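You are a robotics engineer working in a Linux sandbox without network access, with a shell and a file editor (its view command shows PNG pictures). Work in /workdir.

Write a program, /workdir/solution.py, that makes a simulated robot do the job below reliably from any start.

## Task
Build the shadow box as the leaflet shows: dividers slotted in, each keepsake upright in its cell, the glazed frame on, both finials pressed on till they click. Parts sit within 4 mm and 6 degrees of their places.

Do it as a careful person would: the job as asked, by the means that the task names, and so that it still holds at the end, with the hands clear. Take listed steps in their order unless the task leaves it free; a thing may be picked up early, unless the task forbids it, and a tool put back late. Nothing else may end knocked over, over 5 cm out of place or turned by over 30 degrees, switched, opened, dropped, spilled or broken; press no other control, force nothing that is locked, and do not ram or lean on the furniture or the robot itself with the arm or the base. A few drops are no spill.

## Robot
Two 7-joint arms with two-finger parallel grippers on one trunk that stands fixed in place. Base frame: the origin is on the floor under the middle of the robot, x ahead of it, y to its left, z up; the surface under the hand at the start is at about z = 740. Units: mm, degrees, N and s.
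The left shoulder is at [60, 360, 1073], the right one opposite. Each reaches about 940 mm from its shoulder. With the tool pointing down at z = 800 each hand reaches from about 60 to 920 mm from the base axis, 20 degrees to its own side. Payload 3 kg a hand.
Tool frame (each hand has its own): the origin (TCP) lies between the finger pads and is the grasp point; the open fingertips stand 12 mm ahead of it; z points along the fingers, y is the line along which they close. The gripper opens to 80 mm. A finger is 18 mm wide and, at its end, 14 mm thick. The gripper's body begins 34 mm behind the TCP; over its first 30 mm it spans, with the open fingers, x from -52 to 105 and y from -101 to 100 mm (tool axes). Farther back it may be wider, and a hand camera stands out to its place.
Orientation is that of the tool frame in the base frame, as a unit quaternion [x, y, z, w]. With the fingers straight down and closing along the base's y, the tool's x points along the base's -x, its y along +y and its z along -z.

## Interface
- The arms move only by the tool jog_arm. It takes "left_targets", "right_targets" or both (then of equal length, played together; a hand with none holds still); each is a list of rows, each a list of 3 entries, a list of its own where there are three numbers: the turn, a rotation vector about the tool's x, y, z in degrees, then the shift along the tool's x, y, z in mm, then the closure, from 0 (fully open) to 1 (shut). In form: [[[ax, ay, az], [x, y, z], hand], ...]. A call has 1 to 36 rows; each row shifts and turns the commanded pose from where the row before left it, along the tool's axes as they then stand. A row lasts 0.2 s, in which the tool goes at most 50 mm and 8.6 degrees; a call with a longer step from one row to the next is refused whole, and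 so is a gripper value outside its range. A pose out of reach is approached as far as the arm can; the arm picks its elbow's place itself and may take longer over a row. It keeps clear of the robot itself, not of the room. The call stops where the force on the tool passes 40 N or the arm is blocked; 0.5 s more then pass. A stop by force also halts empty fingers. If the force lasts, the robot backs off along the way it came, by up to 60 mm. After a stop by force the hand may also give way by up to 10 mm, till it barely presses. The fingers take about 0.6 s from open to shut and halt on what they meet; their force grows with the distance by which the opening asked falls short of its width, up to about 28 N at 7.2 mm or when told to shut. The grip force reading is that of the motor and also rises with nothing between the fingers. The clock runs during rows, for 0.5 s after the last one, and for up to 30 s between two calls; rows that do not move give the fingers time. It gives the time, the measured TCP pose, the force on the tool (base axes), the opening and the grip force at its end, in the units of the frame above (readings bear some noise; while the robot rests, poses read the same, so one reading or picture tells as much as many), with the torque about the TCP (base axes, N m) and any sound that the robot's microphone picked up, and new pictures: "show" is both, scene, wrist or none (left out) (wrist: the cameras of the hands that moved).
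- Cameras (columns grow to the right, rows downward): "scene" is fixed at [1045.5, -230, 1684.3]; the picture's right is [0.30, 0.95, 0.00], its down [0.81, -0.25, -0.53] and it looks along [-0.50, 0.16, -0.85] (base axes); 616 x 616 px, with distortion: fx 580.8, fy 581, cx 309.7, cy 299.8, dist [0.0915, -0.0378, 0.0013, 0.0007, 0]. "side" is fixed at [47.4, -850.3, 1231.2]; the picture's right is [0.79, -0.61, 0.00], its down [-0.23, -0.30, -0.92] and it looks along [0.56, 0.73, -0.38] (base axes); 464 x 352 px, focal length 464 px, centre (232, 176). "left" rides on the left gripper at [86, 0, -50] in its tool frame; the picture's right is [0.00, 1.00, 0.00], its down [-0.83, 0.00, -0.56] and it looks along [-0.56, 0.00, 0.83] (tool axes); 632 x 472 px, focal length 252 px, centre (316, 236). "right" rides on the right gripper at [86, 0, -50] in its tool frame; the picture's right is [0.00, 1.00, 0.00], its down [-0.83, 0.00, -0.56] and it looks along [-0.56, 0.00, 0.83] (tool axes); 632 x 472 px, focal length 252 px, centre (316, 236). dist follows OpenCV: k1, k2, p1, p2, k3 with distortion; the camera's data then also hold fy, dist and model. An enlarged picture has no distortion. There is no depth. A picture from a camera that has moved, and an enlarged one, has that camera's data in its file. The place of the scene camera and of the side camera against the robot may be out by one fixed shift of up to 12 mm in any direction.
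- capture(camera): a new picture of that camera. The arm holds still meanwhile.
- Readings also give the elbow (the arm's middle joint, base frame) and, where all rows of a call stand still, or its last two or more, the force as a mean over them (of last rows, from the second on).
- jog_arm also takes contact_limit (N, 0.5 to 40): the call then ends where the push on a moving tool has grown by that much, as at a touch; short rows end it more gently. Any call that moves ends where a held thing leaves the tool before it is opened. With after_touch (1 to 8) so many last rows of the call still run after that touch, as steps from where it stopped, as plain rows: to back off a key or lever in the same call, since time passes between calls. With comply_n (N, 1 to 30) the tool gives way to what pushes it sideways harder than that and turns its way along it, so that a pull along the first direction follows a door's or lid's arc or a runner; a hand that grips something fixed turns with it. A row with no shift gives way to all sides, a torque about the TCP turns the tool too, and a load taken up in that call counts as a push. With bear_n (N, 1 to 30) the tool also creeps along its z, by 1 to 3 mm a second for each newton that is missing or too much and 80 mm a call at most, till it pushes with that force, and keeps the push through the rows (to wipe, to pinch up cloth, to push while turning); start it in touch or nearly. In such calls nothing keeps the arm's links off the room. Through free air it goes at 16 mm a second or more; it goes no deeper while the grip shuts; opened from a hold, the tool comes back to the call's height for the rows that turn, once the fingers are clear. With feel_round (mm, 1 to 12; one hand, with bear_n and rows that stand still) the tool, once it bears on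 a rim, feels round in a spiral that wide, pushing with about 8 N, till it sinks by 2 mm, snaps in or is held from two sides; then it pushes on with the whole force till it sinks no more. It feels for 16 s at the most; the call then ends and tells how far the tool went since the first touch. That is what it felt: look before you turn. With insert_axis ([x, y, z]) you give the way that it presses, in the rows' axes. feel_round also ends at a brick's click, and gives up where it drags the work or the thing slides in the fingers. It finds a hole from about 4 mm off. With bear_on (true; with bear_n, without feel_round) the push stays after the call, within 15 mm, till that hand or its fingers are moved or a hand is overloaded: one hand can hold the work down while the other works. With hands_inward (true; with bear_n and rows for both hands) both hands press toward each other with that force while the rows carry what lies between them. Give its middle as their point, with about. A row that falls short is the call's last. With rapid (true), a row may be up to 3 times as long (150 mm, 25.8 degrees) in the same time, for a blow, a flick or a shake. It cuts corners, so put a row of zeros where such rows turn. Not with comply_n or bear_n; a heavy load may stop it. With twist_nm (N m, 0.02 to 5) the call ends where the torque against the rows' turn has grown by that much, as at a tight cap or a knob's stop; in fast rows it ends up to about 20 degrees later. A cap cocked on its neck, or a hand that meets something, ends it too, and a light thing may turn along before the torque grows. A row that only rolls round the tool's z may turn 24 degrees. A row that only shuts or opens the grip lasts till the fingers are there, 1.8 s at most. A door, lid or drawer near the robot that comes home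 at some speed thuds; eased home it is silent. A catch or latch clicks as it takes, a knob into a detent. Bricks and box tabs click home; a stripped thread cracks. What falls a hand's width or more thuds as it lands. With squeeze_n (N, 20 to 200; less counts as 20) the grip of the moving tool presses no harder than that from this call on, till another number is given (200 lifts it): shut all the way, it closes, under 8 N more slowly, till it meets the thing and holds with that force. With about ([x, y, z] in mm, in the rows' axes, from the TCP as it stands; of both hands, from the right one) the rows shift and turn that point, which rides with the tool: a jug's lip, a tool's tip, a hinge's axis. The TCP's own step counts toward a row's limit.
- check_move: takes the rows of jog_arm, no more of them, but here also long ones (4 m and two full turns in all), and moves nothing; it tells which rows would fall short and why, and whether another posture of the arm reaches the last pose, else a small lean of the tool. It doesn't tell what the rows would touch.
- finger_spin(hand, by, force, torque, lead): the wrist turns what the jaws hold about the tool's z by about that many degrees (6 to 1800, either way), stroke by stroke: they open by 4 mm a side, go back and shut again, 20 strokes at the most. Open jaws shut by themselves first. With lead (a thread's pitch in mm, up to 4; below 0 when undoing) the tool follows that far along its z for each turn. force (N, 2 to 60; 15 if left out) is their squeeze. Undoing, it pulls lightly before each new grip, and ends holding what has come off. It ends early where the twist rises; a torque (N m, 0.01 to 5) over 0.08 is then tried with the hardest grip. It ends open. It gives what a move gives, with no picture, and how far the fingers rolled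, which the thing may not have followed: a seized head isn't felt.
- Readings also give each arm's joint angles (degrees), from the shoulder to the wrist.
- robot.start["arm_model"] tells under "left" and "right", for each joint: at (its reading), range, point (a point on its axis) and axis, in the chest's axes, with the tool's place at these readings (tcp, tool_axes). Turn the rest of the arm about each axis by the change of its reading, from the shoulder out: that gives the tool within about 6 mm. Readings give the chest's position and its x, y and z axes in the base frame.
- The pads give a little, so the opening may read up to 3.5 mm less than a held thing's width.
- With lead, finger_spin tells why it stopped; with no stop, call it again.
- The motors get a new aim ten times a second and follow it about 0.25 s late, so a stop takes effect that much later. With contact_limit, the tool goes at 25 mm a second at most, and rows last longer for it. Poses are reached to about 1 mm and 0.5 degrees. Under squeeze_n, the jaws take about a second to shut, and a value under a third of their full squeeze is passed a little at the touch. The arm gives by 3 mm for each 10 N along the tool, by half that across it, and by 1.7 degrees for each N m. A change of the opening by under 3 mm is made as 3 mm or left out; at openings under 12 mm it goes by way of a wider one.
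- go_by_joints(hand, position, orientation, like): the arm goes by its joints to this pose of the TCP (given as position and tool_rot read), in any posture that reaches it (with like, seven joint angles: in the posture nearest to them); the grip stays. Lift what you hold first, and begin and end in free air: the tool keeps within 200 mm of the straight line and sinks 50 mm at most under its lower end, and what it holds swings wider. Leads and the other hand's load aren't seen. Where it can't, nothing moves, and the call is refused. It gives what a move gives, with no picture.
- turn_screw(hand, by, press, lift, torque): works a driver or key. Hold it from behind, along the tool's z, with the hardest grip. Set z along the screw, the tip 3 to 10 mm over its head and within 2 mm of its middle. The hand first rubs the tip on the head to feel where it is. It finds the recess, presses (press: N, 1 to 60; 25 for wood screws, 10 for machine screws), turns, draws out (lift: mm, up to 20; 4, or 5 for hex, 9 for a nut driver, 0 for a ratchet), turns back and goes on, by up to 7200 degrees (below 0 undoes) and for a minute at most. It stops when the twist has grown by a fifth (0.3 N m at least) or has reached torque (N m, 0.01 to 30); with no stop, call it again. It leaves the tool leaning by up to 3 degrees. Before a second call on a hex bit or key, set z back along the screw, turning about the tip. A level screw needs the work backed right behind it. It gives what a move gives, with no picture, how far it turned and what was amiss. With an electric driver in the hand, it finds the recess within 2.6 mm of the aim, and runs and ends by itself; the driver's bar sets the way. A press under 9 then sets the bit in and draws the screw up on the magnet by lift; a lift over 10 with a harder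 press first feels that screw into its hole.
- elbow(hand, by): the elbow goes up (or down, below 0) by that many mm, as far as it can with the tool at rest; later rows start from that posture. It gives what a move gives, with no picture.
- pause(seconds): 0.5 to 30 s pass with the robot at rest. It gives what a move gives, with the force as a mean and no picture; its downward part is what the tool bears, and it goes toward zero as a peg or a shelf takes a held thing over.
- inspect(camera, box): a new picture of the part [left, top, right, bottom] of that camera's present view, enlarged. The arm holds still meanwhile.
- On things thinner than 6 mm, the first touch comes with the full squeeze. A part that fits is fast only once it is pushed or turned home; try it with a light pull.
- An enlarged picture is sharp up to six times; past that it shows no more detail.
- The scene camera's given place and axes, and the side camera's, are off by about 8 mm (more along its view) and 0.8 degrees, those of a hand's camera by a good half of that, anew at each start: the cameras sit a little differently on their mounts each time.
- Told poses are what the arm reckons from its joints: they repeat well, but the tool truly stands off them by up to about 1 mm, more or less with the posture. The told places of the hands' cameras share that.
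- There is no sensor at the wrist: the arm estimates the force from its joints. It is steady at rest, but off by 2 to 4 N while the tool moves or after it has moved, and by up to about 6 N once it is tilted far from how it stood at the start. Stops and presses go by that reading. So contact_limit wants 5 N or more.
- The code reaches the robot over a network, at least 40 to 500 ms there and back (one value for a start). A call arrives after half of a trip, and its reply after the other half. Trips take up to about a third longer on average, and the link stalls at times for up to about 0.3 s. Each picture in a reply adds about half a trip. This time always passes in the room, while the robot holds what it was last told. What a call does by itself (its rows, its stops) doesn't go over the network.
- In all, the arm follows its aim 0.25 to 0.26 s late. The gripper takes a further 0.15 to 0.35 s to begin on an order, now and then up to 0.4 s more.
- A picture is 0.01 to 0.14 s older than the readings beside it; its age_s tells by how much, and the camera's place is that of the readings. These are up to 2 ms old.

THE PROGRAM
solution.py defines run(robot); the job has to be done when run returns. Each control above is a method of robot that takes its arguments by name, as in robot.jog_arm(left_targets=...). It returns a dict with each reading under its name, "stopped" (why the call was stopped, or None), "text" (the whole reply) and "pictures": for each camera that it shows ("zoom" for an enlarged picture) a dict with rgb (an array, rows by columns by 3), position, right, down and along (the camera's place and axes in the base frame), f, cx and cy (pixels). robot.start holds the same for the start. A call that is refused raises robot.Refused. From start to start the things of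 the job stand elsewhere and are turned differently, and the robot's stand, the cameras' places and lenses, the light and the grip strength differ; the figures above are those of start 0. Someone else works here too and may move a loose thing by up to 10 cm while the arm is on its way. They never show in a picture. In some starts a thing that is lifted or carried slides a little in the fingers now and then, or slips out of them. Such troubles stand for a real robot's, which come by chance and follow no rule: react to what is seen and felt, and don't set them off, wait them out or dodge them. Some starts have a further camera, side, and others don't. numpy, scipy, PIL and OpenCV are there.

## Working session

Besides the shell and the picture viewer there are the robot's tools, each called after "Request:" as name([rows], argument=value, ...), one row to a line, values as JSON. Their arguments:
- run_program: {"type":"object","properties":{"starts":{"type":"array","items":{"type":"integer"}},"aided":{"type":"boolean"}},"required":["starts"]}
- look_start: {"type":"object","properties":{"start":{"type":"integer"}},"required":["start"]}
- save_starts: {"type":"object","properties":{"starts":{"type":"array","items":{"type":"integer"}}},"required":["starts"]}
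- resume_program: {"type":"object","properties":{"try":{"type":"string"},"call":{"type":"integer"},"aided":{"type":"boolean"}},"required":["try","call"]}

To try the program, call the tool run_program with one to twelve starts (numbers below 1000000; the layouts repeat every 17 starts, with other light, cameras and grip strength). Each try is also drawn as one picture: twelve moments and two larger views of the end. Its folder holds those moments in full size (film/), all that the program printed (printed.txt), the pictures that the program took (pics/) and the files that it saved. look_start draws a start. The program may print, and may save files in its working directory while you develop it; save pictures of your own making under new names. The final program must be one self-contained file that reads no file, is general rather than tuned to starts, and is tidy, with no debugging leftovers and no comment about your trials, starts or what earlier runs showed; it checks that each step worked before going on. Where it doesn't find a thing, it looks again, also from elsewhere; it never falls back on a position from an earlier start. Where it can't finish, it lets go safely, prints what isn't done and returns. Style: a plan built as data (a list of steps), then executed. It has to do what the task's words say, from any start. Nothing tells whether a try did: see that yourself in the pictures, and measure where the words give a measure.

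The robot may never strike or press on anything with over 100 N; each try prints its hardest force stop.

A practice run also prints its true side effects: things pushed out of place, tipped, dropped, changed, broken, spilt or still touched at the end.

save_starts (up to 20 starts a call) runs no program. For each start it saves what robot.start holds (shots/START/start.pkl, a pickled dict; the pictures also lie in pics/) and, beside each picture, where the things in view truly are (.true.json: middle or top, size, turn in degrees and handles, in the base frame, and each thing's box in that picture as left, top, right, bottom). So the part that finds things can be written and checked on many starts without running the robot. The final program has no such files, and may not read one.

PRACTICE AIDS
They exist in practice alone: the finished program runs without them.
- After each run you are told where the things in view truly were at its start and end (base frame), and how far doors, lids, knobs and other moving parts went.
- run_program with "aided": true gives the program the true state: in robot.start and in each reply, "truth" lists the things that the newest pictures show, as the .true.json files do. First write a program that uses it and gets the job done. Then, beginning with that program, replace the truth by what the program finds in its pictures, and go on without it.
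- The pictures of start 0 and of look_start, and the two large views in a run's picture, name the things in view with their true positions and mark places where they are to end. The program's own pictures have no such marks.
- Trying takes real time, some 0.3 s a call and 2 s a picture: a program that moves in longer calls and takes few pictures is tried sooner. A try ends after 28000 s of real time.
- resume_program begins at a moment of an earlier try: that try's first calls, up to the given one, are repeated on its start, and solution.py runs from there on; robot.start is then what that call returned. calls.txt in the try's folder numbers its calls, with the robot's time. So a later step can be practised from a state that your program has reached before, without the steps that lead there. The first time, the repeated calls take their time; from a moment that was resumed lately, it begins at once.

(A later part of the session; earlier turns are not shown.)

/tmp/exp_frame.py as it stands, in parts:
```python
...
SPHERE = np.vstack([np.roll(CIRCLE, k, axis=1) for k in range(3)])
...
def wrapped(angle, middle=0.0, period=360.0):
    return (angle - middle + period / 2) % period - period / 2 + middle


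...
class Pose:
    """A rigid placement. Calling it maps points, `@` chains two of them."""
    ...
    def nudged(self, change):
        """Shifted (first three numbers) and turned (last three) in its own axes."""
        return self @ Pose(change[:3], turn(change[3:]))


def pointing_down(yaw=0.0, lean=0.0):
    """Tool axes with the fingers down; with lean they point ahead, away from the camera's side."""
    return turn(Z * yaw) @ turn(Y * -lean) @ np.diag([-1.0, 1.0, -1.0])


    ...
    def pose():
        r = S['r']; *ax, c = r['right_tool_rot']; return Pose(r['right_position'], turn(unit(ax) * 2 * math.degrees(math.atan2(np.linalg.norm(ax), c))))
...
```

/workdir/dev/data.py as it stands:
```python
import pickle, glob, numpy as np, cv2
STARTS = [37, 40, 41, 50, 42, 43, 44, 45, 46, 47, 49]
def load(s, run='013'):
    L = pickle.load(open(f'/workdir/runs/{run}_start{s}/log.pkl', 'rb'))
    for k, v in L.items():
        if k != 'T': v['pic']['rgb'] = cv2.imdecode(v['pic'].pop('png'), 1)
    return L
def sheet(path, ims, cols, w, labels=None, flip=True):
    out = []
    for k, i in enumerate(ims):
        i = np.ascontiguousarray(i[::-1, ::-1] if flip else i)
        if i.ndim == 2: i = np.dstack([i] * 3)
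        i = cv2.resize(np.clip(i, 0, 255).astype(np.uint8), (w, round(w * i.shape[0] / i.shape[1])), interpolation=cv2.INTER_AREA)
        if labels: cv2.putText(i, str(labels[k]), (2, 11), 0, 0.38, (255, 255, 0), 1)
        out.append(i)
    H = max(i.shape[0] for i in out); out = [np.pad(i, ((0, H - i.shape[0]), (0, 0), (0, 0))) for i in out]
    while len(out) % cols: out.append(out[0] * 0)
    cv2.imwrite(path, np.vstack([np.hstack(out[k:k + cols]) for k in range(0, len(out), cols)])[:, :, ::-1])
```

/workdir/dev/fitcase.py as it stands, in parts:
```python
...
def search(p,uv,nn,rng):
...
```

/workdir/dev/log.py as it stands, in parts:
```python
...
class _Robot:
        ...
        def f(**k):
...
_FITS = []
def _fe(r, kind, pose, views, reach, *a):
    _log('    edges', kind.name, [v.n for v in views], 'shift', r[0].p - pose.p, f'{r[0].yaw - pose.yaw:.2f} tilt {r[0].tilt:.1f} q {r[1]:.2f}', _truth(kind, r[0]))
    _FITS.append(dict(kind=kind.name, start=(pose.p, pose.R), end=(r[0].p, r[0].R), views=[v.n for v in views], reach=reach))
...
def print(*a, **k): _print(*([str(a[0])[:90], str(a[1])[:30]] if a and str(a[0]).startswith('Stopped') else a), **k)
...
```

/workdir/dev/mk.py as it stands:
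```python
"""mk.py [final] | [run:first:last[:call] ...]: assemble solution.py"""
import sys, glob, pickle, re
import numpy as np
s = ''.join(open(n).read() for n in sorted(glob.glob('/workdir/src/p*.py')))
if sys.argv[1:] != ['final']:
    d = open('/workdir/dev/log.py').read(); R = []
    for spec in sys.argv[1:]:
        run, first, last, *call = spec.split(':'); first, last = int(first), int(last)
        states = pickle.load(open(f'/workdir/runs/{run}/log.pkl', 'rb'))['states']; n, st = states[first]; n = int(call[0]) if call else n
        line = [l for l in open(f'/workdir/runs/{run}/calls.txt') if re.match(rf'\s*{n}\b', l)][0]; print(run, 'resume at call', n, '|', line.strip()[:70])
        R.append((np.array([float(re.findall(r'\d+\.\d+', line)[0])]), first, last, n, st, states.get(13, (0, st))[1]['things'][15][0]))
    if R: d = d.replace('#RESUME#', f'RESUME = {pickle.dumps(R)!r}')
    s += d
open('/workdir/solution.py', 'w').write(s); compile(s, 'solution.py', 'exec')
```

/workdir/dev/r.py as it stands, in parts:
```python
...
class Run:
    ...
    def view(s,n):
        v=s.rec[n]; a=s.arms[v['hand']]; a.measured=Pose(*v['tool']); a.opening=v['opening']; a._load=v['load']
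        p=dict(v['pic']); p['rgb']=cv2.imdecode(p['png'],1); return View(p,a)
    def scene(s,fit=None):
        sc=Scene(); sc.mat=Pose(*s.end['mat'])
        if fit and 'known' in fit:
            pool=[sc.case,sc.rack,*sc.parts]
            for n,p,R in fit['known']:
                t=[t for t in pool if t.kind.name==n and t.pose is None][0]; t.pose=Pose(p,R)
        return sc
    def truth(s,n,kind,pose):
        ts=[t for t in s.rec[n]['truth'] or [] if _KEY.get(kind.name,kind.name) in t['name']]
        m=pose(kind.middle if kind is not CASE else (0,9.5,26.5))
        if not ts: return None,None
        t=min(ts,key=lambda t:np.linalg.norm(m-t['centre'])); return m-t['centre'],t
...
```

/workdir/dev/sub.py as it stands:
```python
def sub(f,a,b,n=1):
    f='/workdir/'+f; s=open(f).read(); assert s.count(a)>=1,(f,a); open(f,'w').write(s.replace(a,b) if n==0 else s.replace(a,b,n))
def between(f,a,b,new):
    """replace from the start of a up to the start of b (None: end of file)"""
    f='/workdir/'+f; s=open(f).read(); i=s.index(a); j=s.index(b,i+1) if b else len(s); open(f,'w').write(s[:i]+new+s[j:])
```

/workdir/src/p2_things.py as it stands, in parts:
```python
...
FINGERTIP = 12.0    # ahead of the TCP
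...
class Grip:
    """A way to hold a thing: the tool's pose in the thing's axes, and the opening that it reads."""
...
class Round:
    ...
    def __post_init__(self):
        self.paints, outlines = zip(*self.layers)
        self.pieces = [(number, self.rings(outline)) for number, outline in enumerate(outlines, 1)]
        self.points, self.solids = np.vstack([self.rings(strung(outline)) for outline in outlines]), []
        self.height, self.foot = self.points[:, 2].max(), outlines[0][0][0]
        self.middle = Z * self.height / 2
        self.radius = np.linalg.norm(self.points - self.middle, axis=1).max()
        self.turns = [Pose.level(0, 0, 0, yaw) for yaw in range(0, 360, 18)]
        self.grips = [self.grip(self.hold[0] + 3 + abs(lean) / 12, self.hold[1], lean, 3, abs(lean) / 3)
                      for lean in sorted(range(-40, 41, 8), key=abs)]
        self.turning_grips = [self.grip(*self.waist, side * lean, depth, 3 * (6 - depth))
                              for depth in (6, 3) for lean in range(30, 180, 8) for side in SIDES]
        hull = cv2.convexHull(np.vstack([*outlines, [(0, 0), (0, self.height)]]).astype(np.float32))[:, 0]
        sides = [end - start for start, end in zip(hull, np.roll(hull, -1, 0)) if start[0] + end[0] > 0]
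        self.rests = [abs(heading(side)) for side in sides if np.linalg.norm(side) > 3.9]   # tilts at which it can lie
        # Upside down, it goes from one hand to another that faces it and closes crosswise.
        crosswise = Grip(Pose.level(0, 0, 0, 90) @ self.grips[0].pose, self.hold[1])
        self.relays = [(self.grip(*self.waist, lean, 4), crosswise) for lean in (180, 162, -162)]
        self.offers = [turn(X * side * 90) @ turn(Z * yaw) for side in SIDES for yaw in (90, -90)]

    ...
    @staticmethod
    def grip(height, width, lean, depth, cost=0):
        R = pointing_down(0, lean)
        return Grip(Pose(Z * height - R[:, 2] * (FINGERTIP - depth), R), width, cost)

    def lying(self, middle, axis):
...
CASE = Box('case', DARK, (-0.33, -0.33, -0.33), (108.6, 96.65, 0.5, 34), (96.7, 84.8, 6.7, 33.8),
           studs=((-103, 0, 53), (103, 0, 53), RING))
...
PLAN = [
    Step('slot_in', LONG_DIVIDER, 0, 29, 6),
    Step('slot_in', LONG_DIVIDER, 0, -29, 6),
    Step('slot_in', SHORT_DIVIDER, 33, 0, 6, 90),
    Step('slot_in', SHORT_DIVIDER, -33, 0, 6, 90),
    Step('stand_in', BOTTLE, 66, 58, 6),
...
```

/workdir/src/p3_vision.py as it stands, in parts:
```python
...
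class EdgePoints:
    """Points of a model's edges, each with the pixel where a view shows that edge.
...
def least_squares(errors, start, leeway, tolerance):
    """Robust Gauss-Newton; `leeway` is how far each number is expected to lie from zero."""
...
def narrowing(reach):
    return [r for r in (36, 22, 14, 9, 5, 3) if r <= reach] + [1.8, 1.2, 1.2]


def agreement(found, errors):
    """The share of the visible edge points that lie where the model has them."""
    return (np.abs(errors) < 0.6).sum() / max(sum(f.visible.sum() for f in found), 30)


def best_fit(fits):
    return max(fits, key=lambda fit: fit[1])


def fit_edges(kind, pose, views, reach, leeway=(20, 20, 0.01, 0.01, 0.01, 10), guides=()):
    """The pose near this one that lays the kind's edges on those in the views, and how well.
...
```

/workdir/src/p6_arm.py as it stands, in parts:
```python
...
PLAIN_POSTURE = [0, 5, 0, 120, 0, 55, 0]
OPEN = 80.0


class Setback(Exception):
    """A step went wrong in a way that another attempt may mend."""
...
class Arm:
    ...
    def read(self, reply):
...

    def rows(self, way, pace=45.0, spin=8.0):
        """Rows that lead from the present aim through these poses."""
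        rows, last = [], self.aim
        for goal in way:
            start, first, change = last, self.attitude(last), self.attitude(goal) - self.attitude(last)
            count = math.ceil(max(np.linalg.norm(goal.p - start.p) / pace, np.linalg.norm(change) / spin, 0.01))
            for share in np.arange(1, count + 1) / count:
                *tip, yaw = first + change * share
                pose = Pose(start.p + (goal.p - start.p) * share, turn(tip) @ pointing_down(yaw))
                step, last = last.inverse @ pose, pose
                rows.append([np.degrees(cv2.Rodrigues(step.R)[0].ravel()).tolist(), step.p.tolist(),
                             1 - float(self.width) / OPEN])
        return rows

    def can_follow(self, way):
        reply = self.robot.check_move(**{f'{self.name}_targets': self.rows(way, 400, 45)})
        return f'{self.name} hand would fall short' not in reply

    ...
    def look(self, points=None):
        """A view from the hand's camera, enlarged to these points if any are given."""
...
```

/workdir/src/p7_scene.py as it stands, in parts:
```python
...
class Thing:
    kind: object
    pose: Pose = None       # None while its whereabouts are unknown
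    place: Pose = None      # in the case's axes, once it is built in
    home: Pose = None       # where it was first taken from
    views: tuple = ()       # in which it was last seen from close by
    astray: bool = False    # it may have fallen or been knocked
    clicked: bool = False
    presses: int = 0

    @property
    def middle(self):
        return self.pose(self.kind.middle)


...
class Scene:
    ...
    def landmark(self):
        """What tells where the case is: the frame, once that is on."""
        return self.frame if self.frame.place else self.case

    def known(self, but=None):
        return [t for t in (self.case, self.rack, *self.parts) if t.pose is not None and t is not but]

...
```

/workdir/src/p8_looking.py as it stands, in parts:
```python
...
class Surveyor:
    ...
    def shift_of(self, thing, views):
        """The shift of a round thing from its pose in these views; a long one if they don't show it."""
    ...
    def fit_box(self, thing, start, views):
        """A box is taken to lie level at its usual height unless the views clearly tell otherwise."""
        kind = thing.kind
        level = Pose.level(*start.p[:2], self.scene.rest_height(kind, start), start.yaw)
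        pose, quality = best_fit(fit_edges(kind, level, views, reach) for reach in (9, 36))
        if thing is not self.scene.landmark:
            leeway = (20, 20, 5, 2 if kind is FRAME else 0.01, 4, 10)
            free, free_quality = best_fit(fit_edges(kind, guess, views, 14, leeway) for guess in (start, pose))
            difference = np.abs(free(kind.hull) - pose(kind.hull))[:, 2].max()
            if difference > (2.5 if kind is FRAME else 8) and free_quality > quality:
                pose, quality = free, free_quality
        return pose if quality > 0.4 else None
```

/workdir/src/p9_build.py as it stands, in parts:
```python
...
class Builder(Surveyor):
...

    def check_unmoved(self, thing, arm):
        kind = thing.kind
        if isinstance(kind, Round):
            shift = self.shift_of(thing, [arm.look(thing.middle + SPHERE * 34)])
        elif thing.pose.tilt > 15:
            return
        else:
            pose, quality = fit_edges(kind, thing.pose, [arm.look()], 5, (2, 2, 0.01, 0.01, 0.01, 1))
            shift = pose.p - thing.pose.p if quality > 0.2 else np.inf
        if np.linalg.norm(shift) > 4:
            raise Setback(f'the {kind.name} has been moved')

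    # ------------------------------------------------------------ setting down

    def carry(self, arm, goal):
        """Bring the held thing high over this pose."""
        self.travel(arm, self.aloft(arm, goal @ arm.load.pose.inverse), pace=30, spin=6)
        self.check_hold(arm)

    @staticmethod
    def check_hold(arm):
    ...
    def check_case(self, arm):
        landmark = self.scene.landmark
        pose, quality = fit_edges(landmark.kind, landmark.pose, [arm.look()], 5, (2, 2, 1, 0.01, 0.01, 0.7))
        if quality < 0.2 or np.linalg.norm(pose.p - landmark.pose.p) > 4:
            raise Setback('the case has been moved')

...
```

```bash
cd /workdir && cat > /tmp/s15.py <<'E'
exec(open('dev/r.py').read())
def fe(kind,pose,views,reach,guides,mode):
    change=np.zeros(6); leeway=(20,20,.01,.01,.01,10)
    for span in narrowing(reach):
        g=guides if (mode==2 or mode==1 and span>2) else ()
        found=[EdgePoints(v,m,pose.nudged(change),span,p) for v in views for m,p in [(kind,Pose()),*g]]
        def errors(x): return np.concatenate([f.errors(pose.nudged(x)) for f in found])
        change=least_squares(errors,change,leeway,span/2.5)
    return pose.nudged(change),agreement(found,errors(change))
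out=[]
for name in sys.argv[2:]:
    R=Run(name); st=sorted((n,i) for i,(n,_) in R.L['states'].items())
    F=[f for f in R.fits if f['kind']=='case' and len(f['views'])==2]
    for a in F[::2]:
        n=a['views'][-1]; step=max([i for m,i in st if m<n],default=0)
        if step<5 or step>13: continue
        guides=[(s.kind.crest,s.place) for s in PLAN[:4]]
        V=[R.view(k) for k in a['views']]; s=Pose(*a['start']); row=[]
        for mode in (0,1,2):
            p,q=fe(CASE,s,V,9,guides,mode); e,t=R.truth(n,CASE,p)
            if t is None: break
            row.append([*e[:2],wrapped(p.yaw-t['yaw'],0,180),q])
        else: out.append((name,V[0].arm.name,row))
pickle.dump(out,open(sys.argv[1],'wb'))
E
ls runs | grep 042_ | tr '\n' ' '; (timeout 400 python /tmp/s15.py /tmp/a.pkl 042_start169 042_start170 042_start172 042_start174 042_start176 & timeout 400 python /tmp/s15.py /tmp/b.pkl 042_start175 042_start177 042_start178 042_start179 042_start180; wait) 2>&1 | tail -3; python - <<'E'
import pickle,numpy as np
np.set_printoptions(precision=2,suppress=True)
O=pickle.load(open('/tmp/a.pkl','rb'))+pickle.load(open('/tmp/b.pkl','rb'))
A=np.array([o[2] for o in O]); keys=[o[:2] for o in O]; D=A.copy()
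for k in set(keys):
    m=np.array([x==k for x in keys]); D[m,:,:3]-=np.median(A[m,:,:3],0)
print(len(A))
for mode in range(3):
    print(mode,'mean',A[:,mode,:3].mean(0),'rms',np.sqrt((A[:,mode,:3]**2).mean(0)),'rms less own median',np.sqrt((D[:,mode,:3]**2).mean(0)),'max',np.abs(A[:,mode,:3]).max(0),'q',np.percentile(A[:,mode,3],[0,5,50]))
E
```

```text
042_start170 042_start171 042_start172 042_start173 042_start175 042_start177 042_start178 042_start180     R=Run(name); st=sorted((n,i) for i,(n,_) in R.L['states'].items())
  File "<string>", line 12, in __init__
FileNotFoundError: [Errno 2] No such file or directory: 'runs/042_start179/log.pkl'Traceback (most recent call last):
  File "<stdin>", line 3, in <module>
FileNotFoundError: [Errno 2] No such file or directory: '/tmp/a.pkl'
```

```bash
cd /workdir && (timeout 500 python /tmp/s15.py /tmp/a.pkl 042_start170 042_start172 042_start173 & timeout 500 python /tmp/s15.py /tmp/b.pkl 042_start175 042_start177 042_start178 042_start180; wait) 2>&1 | tail -3; python - <<'E'
import pickle,numpy as np
np.set_printoptions(precision=2,suppress=True)
O=pickle.load(open('/tmp/a.pkl','rb'))+pickle.load(open('/tmp/b.pkl','rb'))
A=np.array([o[2] for o in O]); keys=[o[:2] for o in O]; D=A.copy()
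for k in set(keys):
    m=np.array([x==k for x in keys]); D[m,:,:3]-=np.median(A[m,:,:3],0)
print(len(A))
for mode in range(3):
    print(mode,'mean',A[:,mode,:3].mean(0),'rms',np.sqrt((A[:,mode,:3]**2).mean(0)),'rms less own median',np.sqrt((D[:,mode,:3]**2).mean(0)),'max',np.abs(A[:,mode,:3]).max(0),'q',np.percentile(A[:,mode,3],[0,5,50]))
E
```

```text
209
0 mean [0.08 0.03 0.08] rms [0.83 0.63 0.31] rms less own median [0.34 0.3  0.12] max [1.87 1.72 0.7 ] q [0.45 0.52 0.68]
1 mean [0.01 0.   0.07] rms [0.8  0.6  0.31] rms less own median [0.31 0.24 0.12] max [1.87 1.39 0.79] q [0.42 0.52 0.68]
2 mean [ 0.06 -0.01  0.07] rms [0.79 0.57 0.32] rms less own median [0.3  0.35 0.12] max [1.89 1.29 0.82] q [0.32 0.39 0.47]
```

```bash
cd /workdir && python - <<'E'
exec(open('dev/sub.py').read())
sub('src/p7_scene.py', """    def known(self, but=None):""", """    def guides(self, thing):
        \"\"\"The crests of the dividers that are built into the thing, with their places.\"\"\"
        return [(part.kind.crest, part.place) for part in self.parts
                if thing is self.case and isinstance(part.kind, Divider) and part.place]

    def known(self, but=None):""")
sub('src/p8_looking.py', """        pose, quality = best_fit(fit_edges(kind, level, views, reach) for reach in (9, 36))
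""", """        near, far = (fit_edges(kind, level, views, reach, guides=self.scene.guides(thing)) for reach in (9, 36))
        pose, quality = far if far[1] > near[1] + 0.05 else near
""")
sub('src/p9_build.py', """        pose, quality = fit_edges(landmark.kind, landmark.pose, [arm.look()], 5, (2, 2, 1, 0.01, 0.01, 0.7))
""", """        pose, quality = fit_edges(landmark.kind, landmark.pose, [arm.look()], 5, (2, 2, 1, 0.01, 0.01, 0.7),
                                  self.scene.guides(landmark))
""")
# slower descents
sub('src/p6_arm.py', """    def rows(self, way, pace=45.0, spin=8.0):
        \"\"\"Rows that lead from the present aim through these poses.\"\"\"
""", """    def rows(self, way, pace, spin, sink=8.0):
        \"\"\"Rows that lead from the present aim through these poses; down among the things, they sink slowly.\"\"\"
""")
sub('src/p6_arm.py', """            count = math.ceil(max(np.linalg.norm(goal.p - start.p) / pace, np.linalg.norm(change) / spin, 0.01))
""", """            descent = min(start.p[2], AMONG_THINGS) - goal.p[2]
            count = math.ceil(max(np.linalg.norm(goal.p - start.p) / pace, np.linalg.norm(change) / spin,
                                  descent / sink, 0.01))
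""")
sub('src/p6_arm.py', "self.rows(way, 400, 45)", "self.rows(way, 400, 45, 400)")
sub('src/p6_arm.py', "OPEN = 80.0\n", "OPEN = 80.0\nAMONG_THINGS = 860.0    # the height below which a hand or its load may meet something\n")
# finial grips
sub('src/p2_things.py', """        self.grips = [self.grip(self.hold[0] + 3 + abs(lean) / 12, self.hold[1], lean, 3, abs(lean) / 3)
                      for lean in sorted(range(-40, 41, 8), key=abs)]
""", """        sidesteps = (0, 3.5, -3.5) if self.foot < 9 else (0,)     # the fingers are wider than such a thing
        self.grips = sorted((self.grip(self.hold[0] + 3 + abs(lean) / 12, self.hold[1], lean, 3,
                                       abs(lean) / 3 + abs(aside) / 2, aside)
                             for lean in range(-40, 41, 8) for aside in sidesteps), key=lambda grip: grip.cost)
""")
sub('src/p2_things.py', """    def grip(height, width, lean, depth, cost=0):
        R = pointing_down(0, lean)
        return Grip(Pose(Z * height - R[:, 2] * (FINGERTIP - depth), R), width, cost)
""", """    def grip(height, width, lean, depth, cost=0, aside=0):
        R = pointing_down(0, lean)
        return Grip(Pose(X * aside + Z * height - R[:, 2] * (FINGERTIP - depth), R), width, cost)
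""")
# false alarms
sub('src/p7_scene.py', """    astray: bool = False""", """    missed_at: object = None    # where a last glance before the pick did not show it
    astray: bool = False""")
between('src/p9_build.py', "    def check_unmoved(self, thing, arm):", "    # ------------------------------------------------------------ setting down", '''    def check_unmoved(self, thing, arm):
        """A last glance; it is left out where a closer look has just proved it wrong."""
        kind = thing.kind
        if thing.missed_at is not None and np.linalg.norm(thing.middle - thing.missed_at) < 2.5:
            return
        if isinstance(kind, Round):
            shift = self.shift_of(thing, [arm.look(thing.middle + SPHERE * 34)])
        elif thing.pose.tilt > 15:
            return
        else:
            pose, quality = fit_edges(kind, thing.pose, [arm.look()], 5, (2, 2, 0.01, 0.01, 0.01, 1))
            shift = pose.p - thing.pose.p if quality > 0.2 else np.inf
        if np.linalg.norm(shift) > 4:
            thing.missed_at = thing.middle
            raise Setback(f'the {kind.name} has been moved')

''')
E
sed -i 's/def _fe(r, kind, pose, views, reach, \*a):/def _fe(r, kind, pose, views, reach, *a, **k):/' dev/log.py
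grep -n "\.rows(" src/*.py; for r in 205 211 214 210; do echo == $r; dev/lg.sh 062_start$r 0 2000 230 | grep -B4 -E 'SETBACK' | grep -v -E 'align|elbow|misplacement' | head -24; done | cut -c1-210
```

```text
src/p6_arm.py:120:        reply = self.robot.check_move(**{f'{self.name}_targets': self.rows(way, 400, 45, 400)})
src/p6_arm.py:125:        rows = self.rows([*way, *way[-1:] * rest], pace, spin)
== 205
[541] edges case [539, 541] shift [-0. 0.1 -0. ] -0.01 tilt 0.0 q 0.74 
[541] transfer left cost 1.4 open 29.6 drop 0 grip [ 0. 0. 27.] pick [402.3 116.1 774.7] [0. 0. 0. 0.] put [536. -67.9 781. ] [ 0. 0. -0. 1.4]
[546] shift_of nest UNSEEN
[546] SETBACK the nest has been moved
--
[669] edges case [667, 669] shift [-0.9 -0.1 -0. ] -0.18 tilt 0.0 q 0.76 
[669] transfer left cost 6.5 open 29.8 drop 0 grip [ 0. 0. 18.] pick [ 375.2 -135.9 763.1] [ 0.1 -21.2 0. 0.2] put [533.5 64.1 772. ] [ 0. 0. -0. 1.5]
[673] shift_of cog [-4. -0.2]
[673] SETBACK the cog has been moved
--
[705] edges case [703, 705] shift [-0.3 -0.1 -0. ] 0.04 tilt 0.0 q 0.70 
[705] transfer left cost 6.5 open 29.8 drop 0 grip [ 0. 0. 18.] pick [ 375.1 -135.6 763.1] [ 0.1 -21.1 0. 0.2] put [533. 64.3 772. ] [-0. 0. 0. 1.3]
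[711] shift_of cog [-4.3 -0.3]
[711] SETBACK the cog has been moved
== 211
[614] shift_of china knob [0.4 0.2]
[615] jog right CL [510.1, -146.7, 770.3] F [-0.4, -2.0, 0.7] w 44.0 []
[617] jog right {} [510.7, -146.8, 790.5] F [1.6, -1.0, 0.4] w 0.0 [': the held thing left the tool; the commanded pose is now the measured one']
[617] SETBACK : the held thing left the tool; the commanded pose is now the measured one
== 214
[775] jog right CL [537.2, 107.5, 815.4] F [-2.0, -1.8, 9.0] w 13.4 []
[776] jog right {'contact_limit': 12} [535.4, 104.8, 816.3] F [1.8, 1.5, -1.0] w 13.4 []
[777] jog right {'contact_limit': 12} [535.9, 107.7, 815.5] F [0.9, 0.4, 1.8] w 13.4 []
[778] jog right CL [536.5, 108.0, 815.6] F [0.4, 1.3, 6.5] w 13.4 []
[778] SETBACK the finial would not go down
== 210
[412] edges case [410, 412] shift [-0.1 0.1 -0. ] 0.65 tilt 0.0 q 0.61 
[412] transfer right cost 8.9 open 41.8 drop 0 grip [ 2.5 0. 31. ] pick [ 317.5 -376.9 778.3] [ 0. 16. -0. 0.] put [548.2 15.4 785. ] [ 0. 16. -0. -0.1]
[417] shift_of cotton reel UNSEEN
[417] SETBACK the cotton reel has been moved
--
[512] jog right CL [489.3, -102.7, 793.0] F [0.2, -0.1, 1.2] w 17.5 [": TOUCH]
[513] jog right {'contact_limit': 12} [489.0, -103.1, 793.2] F [-2.1, 0.6, 4.8] w 17.6 []
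[514] jog right {'contact_limit': 12} [490.5, -101.1, 793.3] F [-0.6, -0.5, 0.0] w 17.5 [": TOUCH]
[515] jog right CL [490.8, -100.8, 793.4] F [-0.1, 0.2, -0.8] w 17.5 [": TOUCH]
[515] SETBACK the thimble would not go down
--
[856] jog right {'contact_limit': 12} [397.0, -40.8, 806.8] F [-1.5, 0.3, 6.3] w 15.7 []
[857] jog right CL [396.5, -40.6, 806.8] F [-1.3, -0.4, 3.1] w 15.7 [": TOUCH]
[858] jog right {'contact_limit': 12} [396.8, -41.6, 806.8] F [-0.2, -1.1, 3.3] w 15.7 [": TOUCH]
[859] jog right CL [396.4, -41.6, 806.7] F [-1.2, -1.7, 2.1] w 15.7 [": TOUCH]
[859] SETBACK the glazed frame would not go down
[863] jog right {} [420.6, -327.1, 803.6] F [-2.1, 0.1, 4.0] w 16.1 [': the force on the tool passed its limit at 115 N (the readings are from after the stop); the commanded pose is now the measured one']
[863] SETBACK : the force on the tool passed its limit at 115 N (the readings are from after the stop); the commanded pose is now the measured one
[867] jog right {} [420.1, -325.8, 804.4] F [0.3, -0.6, 2.3] w 16.0 [': the force on the tool passed its limit at 69 N (the readings are from after the stop); the commanded pose is now the measured one']
[867] SETBACK : the force on the tool passed its limit at 69 N (the readings are from after the stop); the commanded pose is now the measured one
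```

```bash
cd /workdir && python dev/mk.py final && python - <<'E'
import re,ast,collections
s=open('solution.py').read(); t=ast.parse(s)
names=collections.Counter(re.findall(r'[A-Za-z_]\w*',s))
defs=set()
for n in ast.walk(t):
    if isinstance(n,(ast.FunctionDef,ast.ClassDef)): defs.add(n.name)
    if isinstance(n,ast.Name) and isinstance(n.ctx,ast.Store): defs.add(n.id)
    if isinstance(n,ast.Attribute) and isinstance(n.ctx,ast.Store): defs.add(n.attr)
    if isinstance(n,ast.arg): defs.add(n.arg)
    if isinstance(n,ast.alias): defs.add(n.asname or n.name)
print('once:',[d for d in defs if names[d]<2])
for i,l in enumerate(s.split('\n'),1):
    if len(l)>120: print(i,len(l),l[:60])
print(len(s.split('\n')), [l for l in s.split('\n') if re.search(r'print\(|open\(|truth|TODO|start \d',l)])
E
cat src/p5_search.py
```

```text
once: ['__matmul__', 'run', '__str__', '__call__']
1982 ["            print('A finial is on its peg and pressed hard, but no click was heard.')", "        print(f'Stopped: {trouble}. Not done:', '; '.join(map(str, builder.todo)))", "        print(f'The hands are not parked: {trouble}.')"]


# ---------------------------------------------------------------- searching the table


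class Map:
    """Views laid onto a horizontal grid, to look for shapes by their true size and colour."""

    def __init__(self, views, low, high, step, hulls=()):
        self.step, self.views = step, views
        axes = [np.arange(a, b, step) for a, b in zip(low[:2], high[:2])]
        self.xy = np.stack(np.meshgrid(*axes, indexing='ij'), -1)
        self.colours = [view.colours(130) * view.clear_of(hulls)[..., None] for view in views]

    def at(self, heights):
        return np.dstack([self.xy, np.broadcast_to(heights, self.xy.shape[:2])])

    def layers(self, paint, *heights):
        """For each view, how well each cell shows the paint at all these heights; NaN if unseen."""
        layers = []
        for view, colours in zip(self.views, self.colours):
            match, layer = paint.match(colours), 1.0
            for z in heights:
                points = self.at(z)
                steep = np.linalg.norm(points - view.camera.p, axis=2) < 1.9 * (view.camera.p[2] - z)
                layer = layer * np.where(steep, view.sample(match, view.project(points)), np.nan)
            layers.append(layer)
        return np.array(layers, np.float32)

    def stencil(self, radius, yaw=0.0):
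        """The coordinates, in axes turned by yaw, of the cells round a point."""
        span = np.arange(-math.ceil(radius / self.step), math.ceil(radius / self.step) + 1) * self.step
        return np.stack(np.meshgrid(span, span, indexing='ij'), -1) @ turn(Z * yaw)[:2, :2]

    @staticmethod
    def means(layers, *shapes):
        """For each shape, the layers' mean under it at each cell."""
        count = np.isfinite(layers).sum(0)
        both = np.dstack([np.nansum(layers, 0) / np.maximum(count, 1), count > 0]).astype(np.float32)
        for shape in shapes:
            sums = cv2.filter2D(both, -1, shape / np.float32(shape.sum()), borderType=cv2.BORDER_CONSTANT)
            yield sums[..., 0] / np.maximum(sums[..., 1], 0.8)

    def peaks(self, score, count):
        for _ in range(count):
            cell = np.unravel_index(score.argmax(), score.shape)
            yield cell
            score = np.where(np.linalg.norm(self.xy - self.xy[cell], axis=2) < 25, -1, score)

    def seek_round(self, kind, ground):
        """The likeliest places of a round thing, as (score, pose), given the ground's height at each cell."""
        scores = []
        for paint, radius, height in kind.marks:
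            cells = self.stencil(radius + 16)
            distance = np.linalg.norm(cells, axis=2)
            ring = (distance > radius + 5) & (distance < radius + 16)
            sectors = (ring & (cells @ way[:2] > 0.87 * distance) for way in CIRCLE[::3])
            on, *beside = self.means(self.layers(paint, ground + height), distance <= radius, *sectors)
            scores.append(on - np.sort(beside, 0)[-3:].mean(0))
        score = (scores[0] + np.mean(scores, 0)) / 2
        return [(score[cell], Pose((*self.xy[cell], ground[cell]))) for cell in self.peaks(score, 10)]

    def seek_box(self, kind, base, yaws=range(0, 180, 3)):
        """The likeliest places of a box, as (score, pose); a box looks the same turned half round."""
        heights = (10, 24) if isinstance(kind, Divider) else (kind.height,)
        layers = self.layers(kind.paint, *(base + height for height in heights))
        band = kind.half[0] - kind.inside[0] if kind.inside else np.inf
        scores = []
        for yaw in yaws:
            along, across = np.moveaxis(kind.half - np.abs(self.stencil(np.hypot(*kind.half) + 20, yaw)), 2, 0)
            depth = np.minimum(along, across)
            flanks = [(np.abs(along + 10) < 5) & (across >= 0), (np.abs(across + 10) < 5) & (along >= 0),
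                      np.abs(depth - band - 22) < 8]
            on, *beside = self.means(layers, (depth >= 0) & (depth <= band), *(f for f in flanks if f.any()))
            scores.append(on - np.max(beside, 0))
        score, best = np.max(scores, 0), np.argmax(scores, 0)
        return [(score[cell], Pose.level(*self.xy[cell], base, yaws[best[cell]])) for cell in self.peaks(score, 3)]

    def seek_fallen(self, kind):
        """The likeliest places of a divider or frame that may lie on the mat, the rack or the case."""
        heights = [MAT_Z + below for below in (0, RACK.height, CASE.height)]
        if isinstance(kind, Divider):
            found = self.seek_box(kind, RACK_Z) + [(score, pose @ Pose((0, 13.5, 2), turn(X * 90)))
                                                   for z in heights for score, pose in self.seek_box(kind.flat, z)]
        else:
            found = [candidate for z in heights for candidate in self.seek_box(kind, z)]
        return sorted(found, key=lambda candidate: -candidate[0])
```

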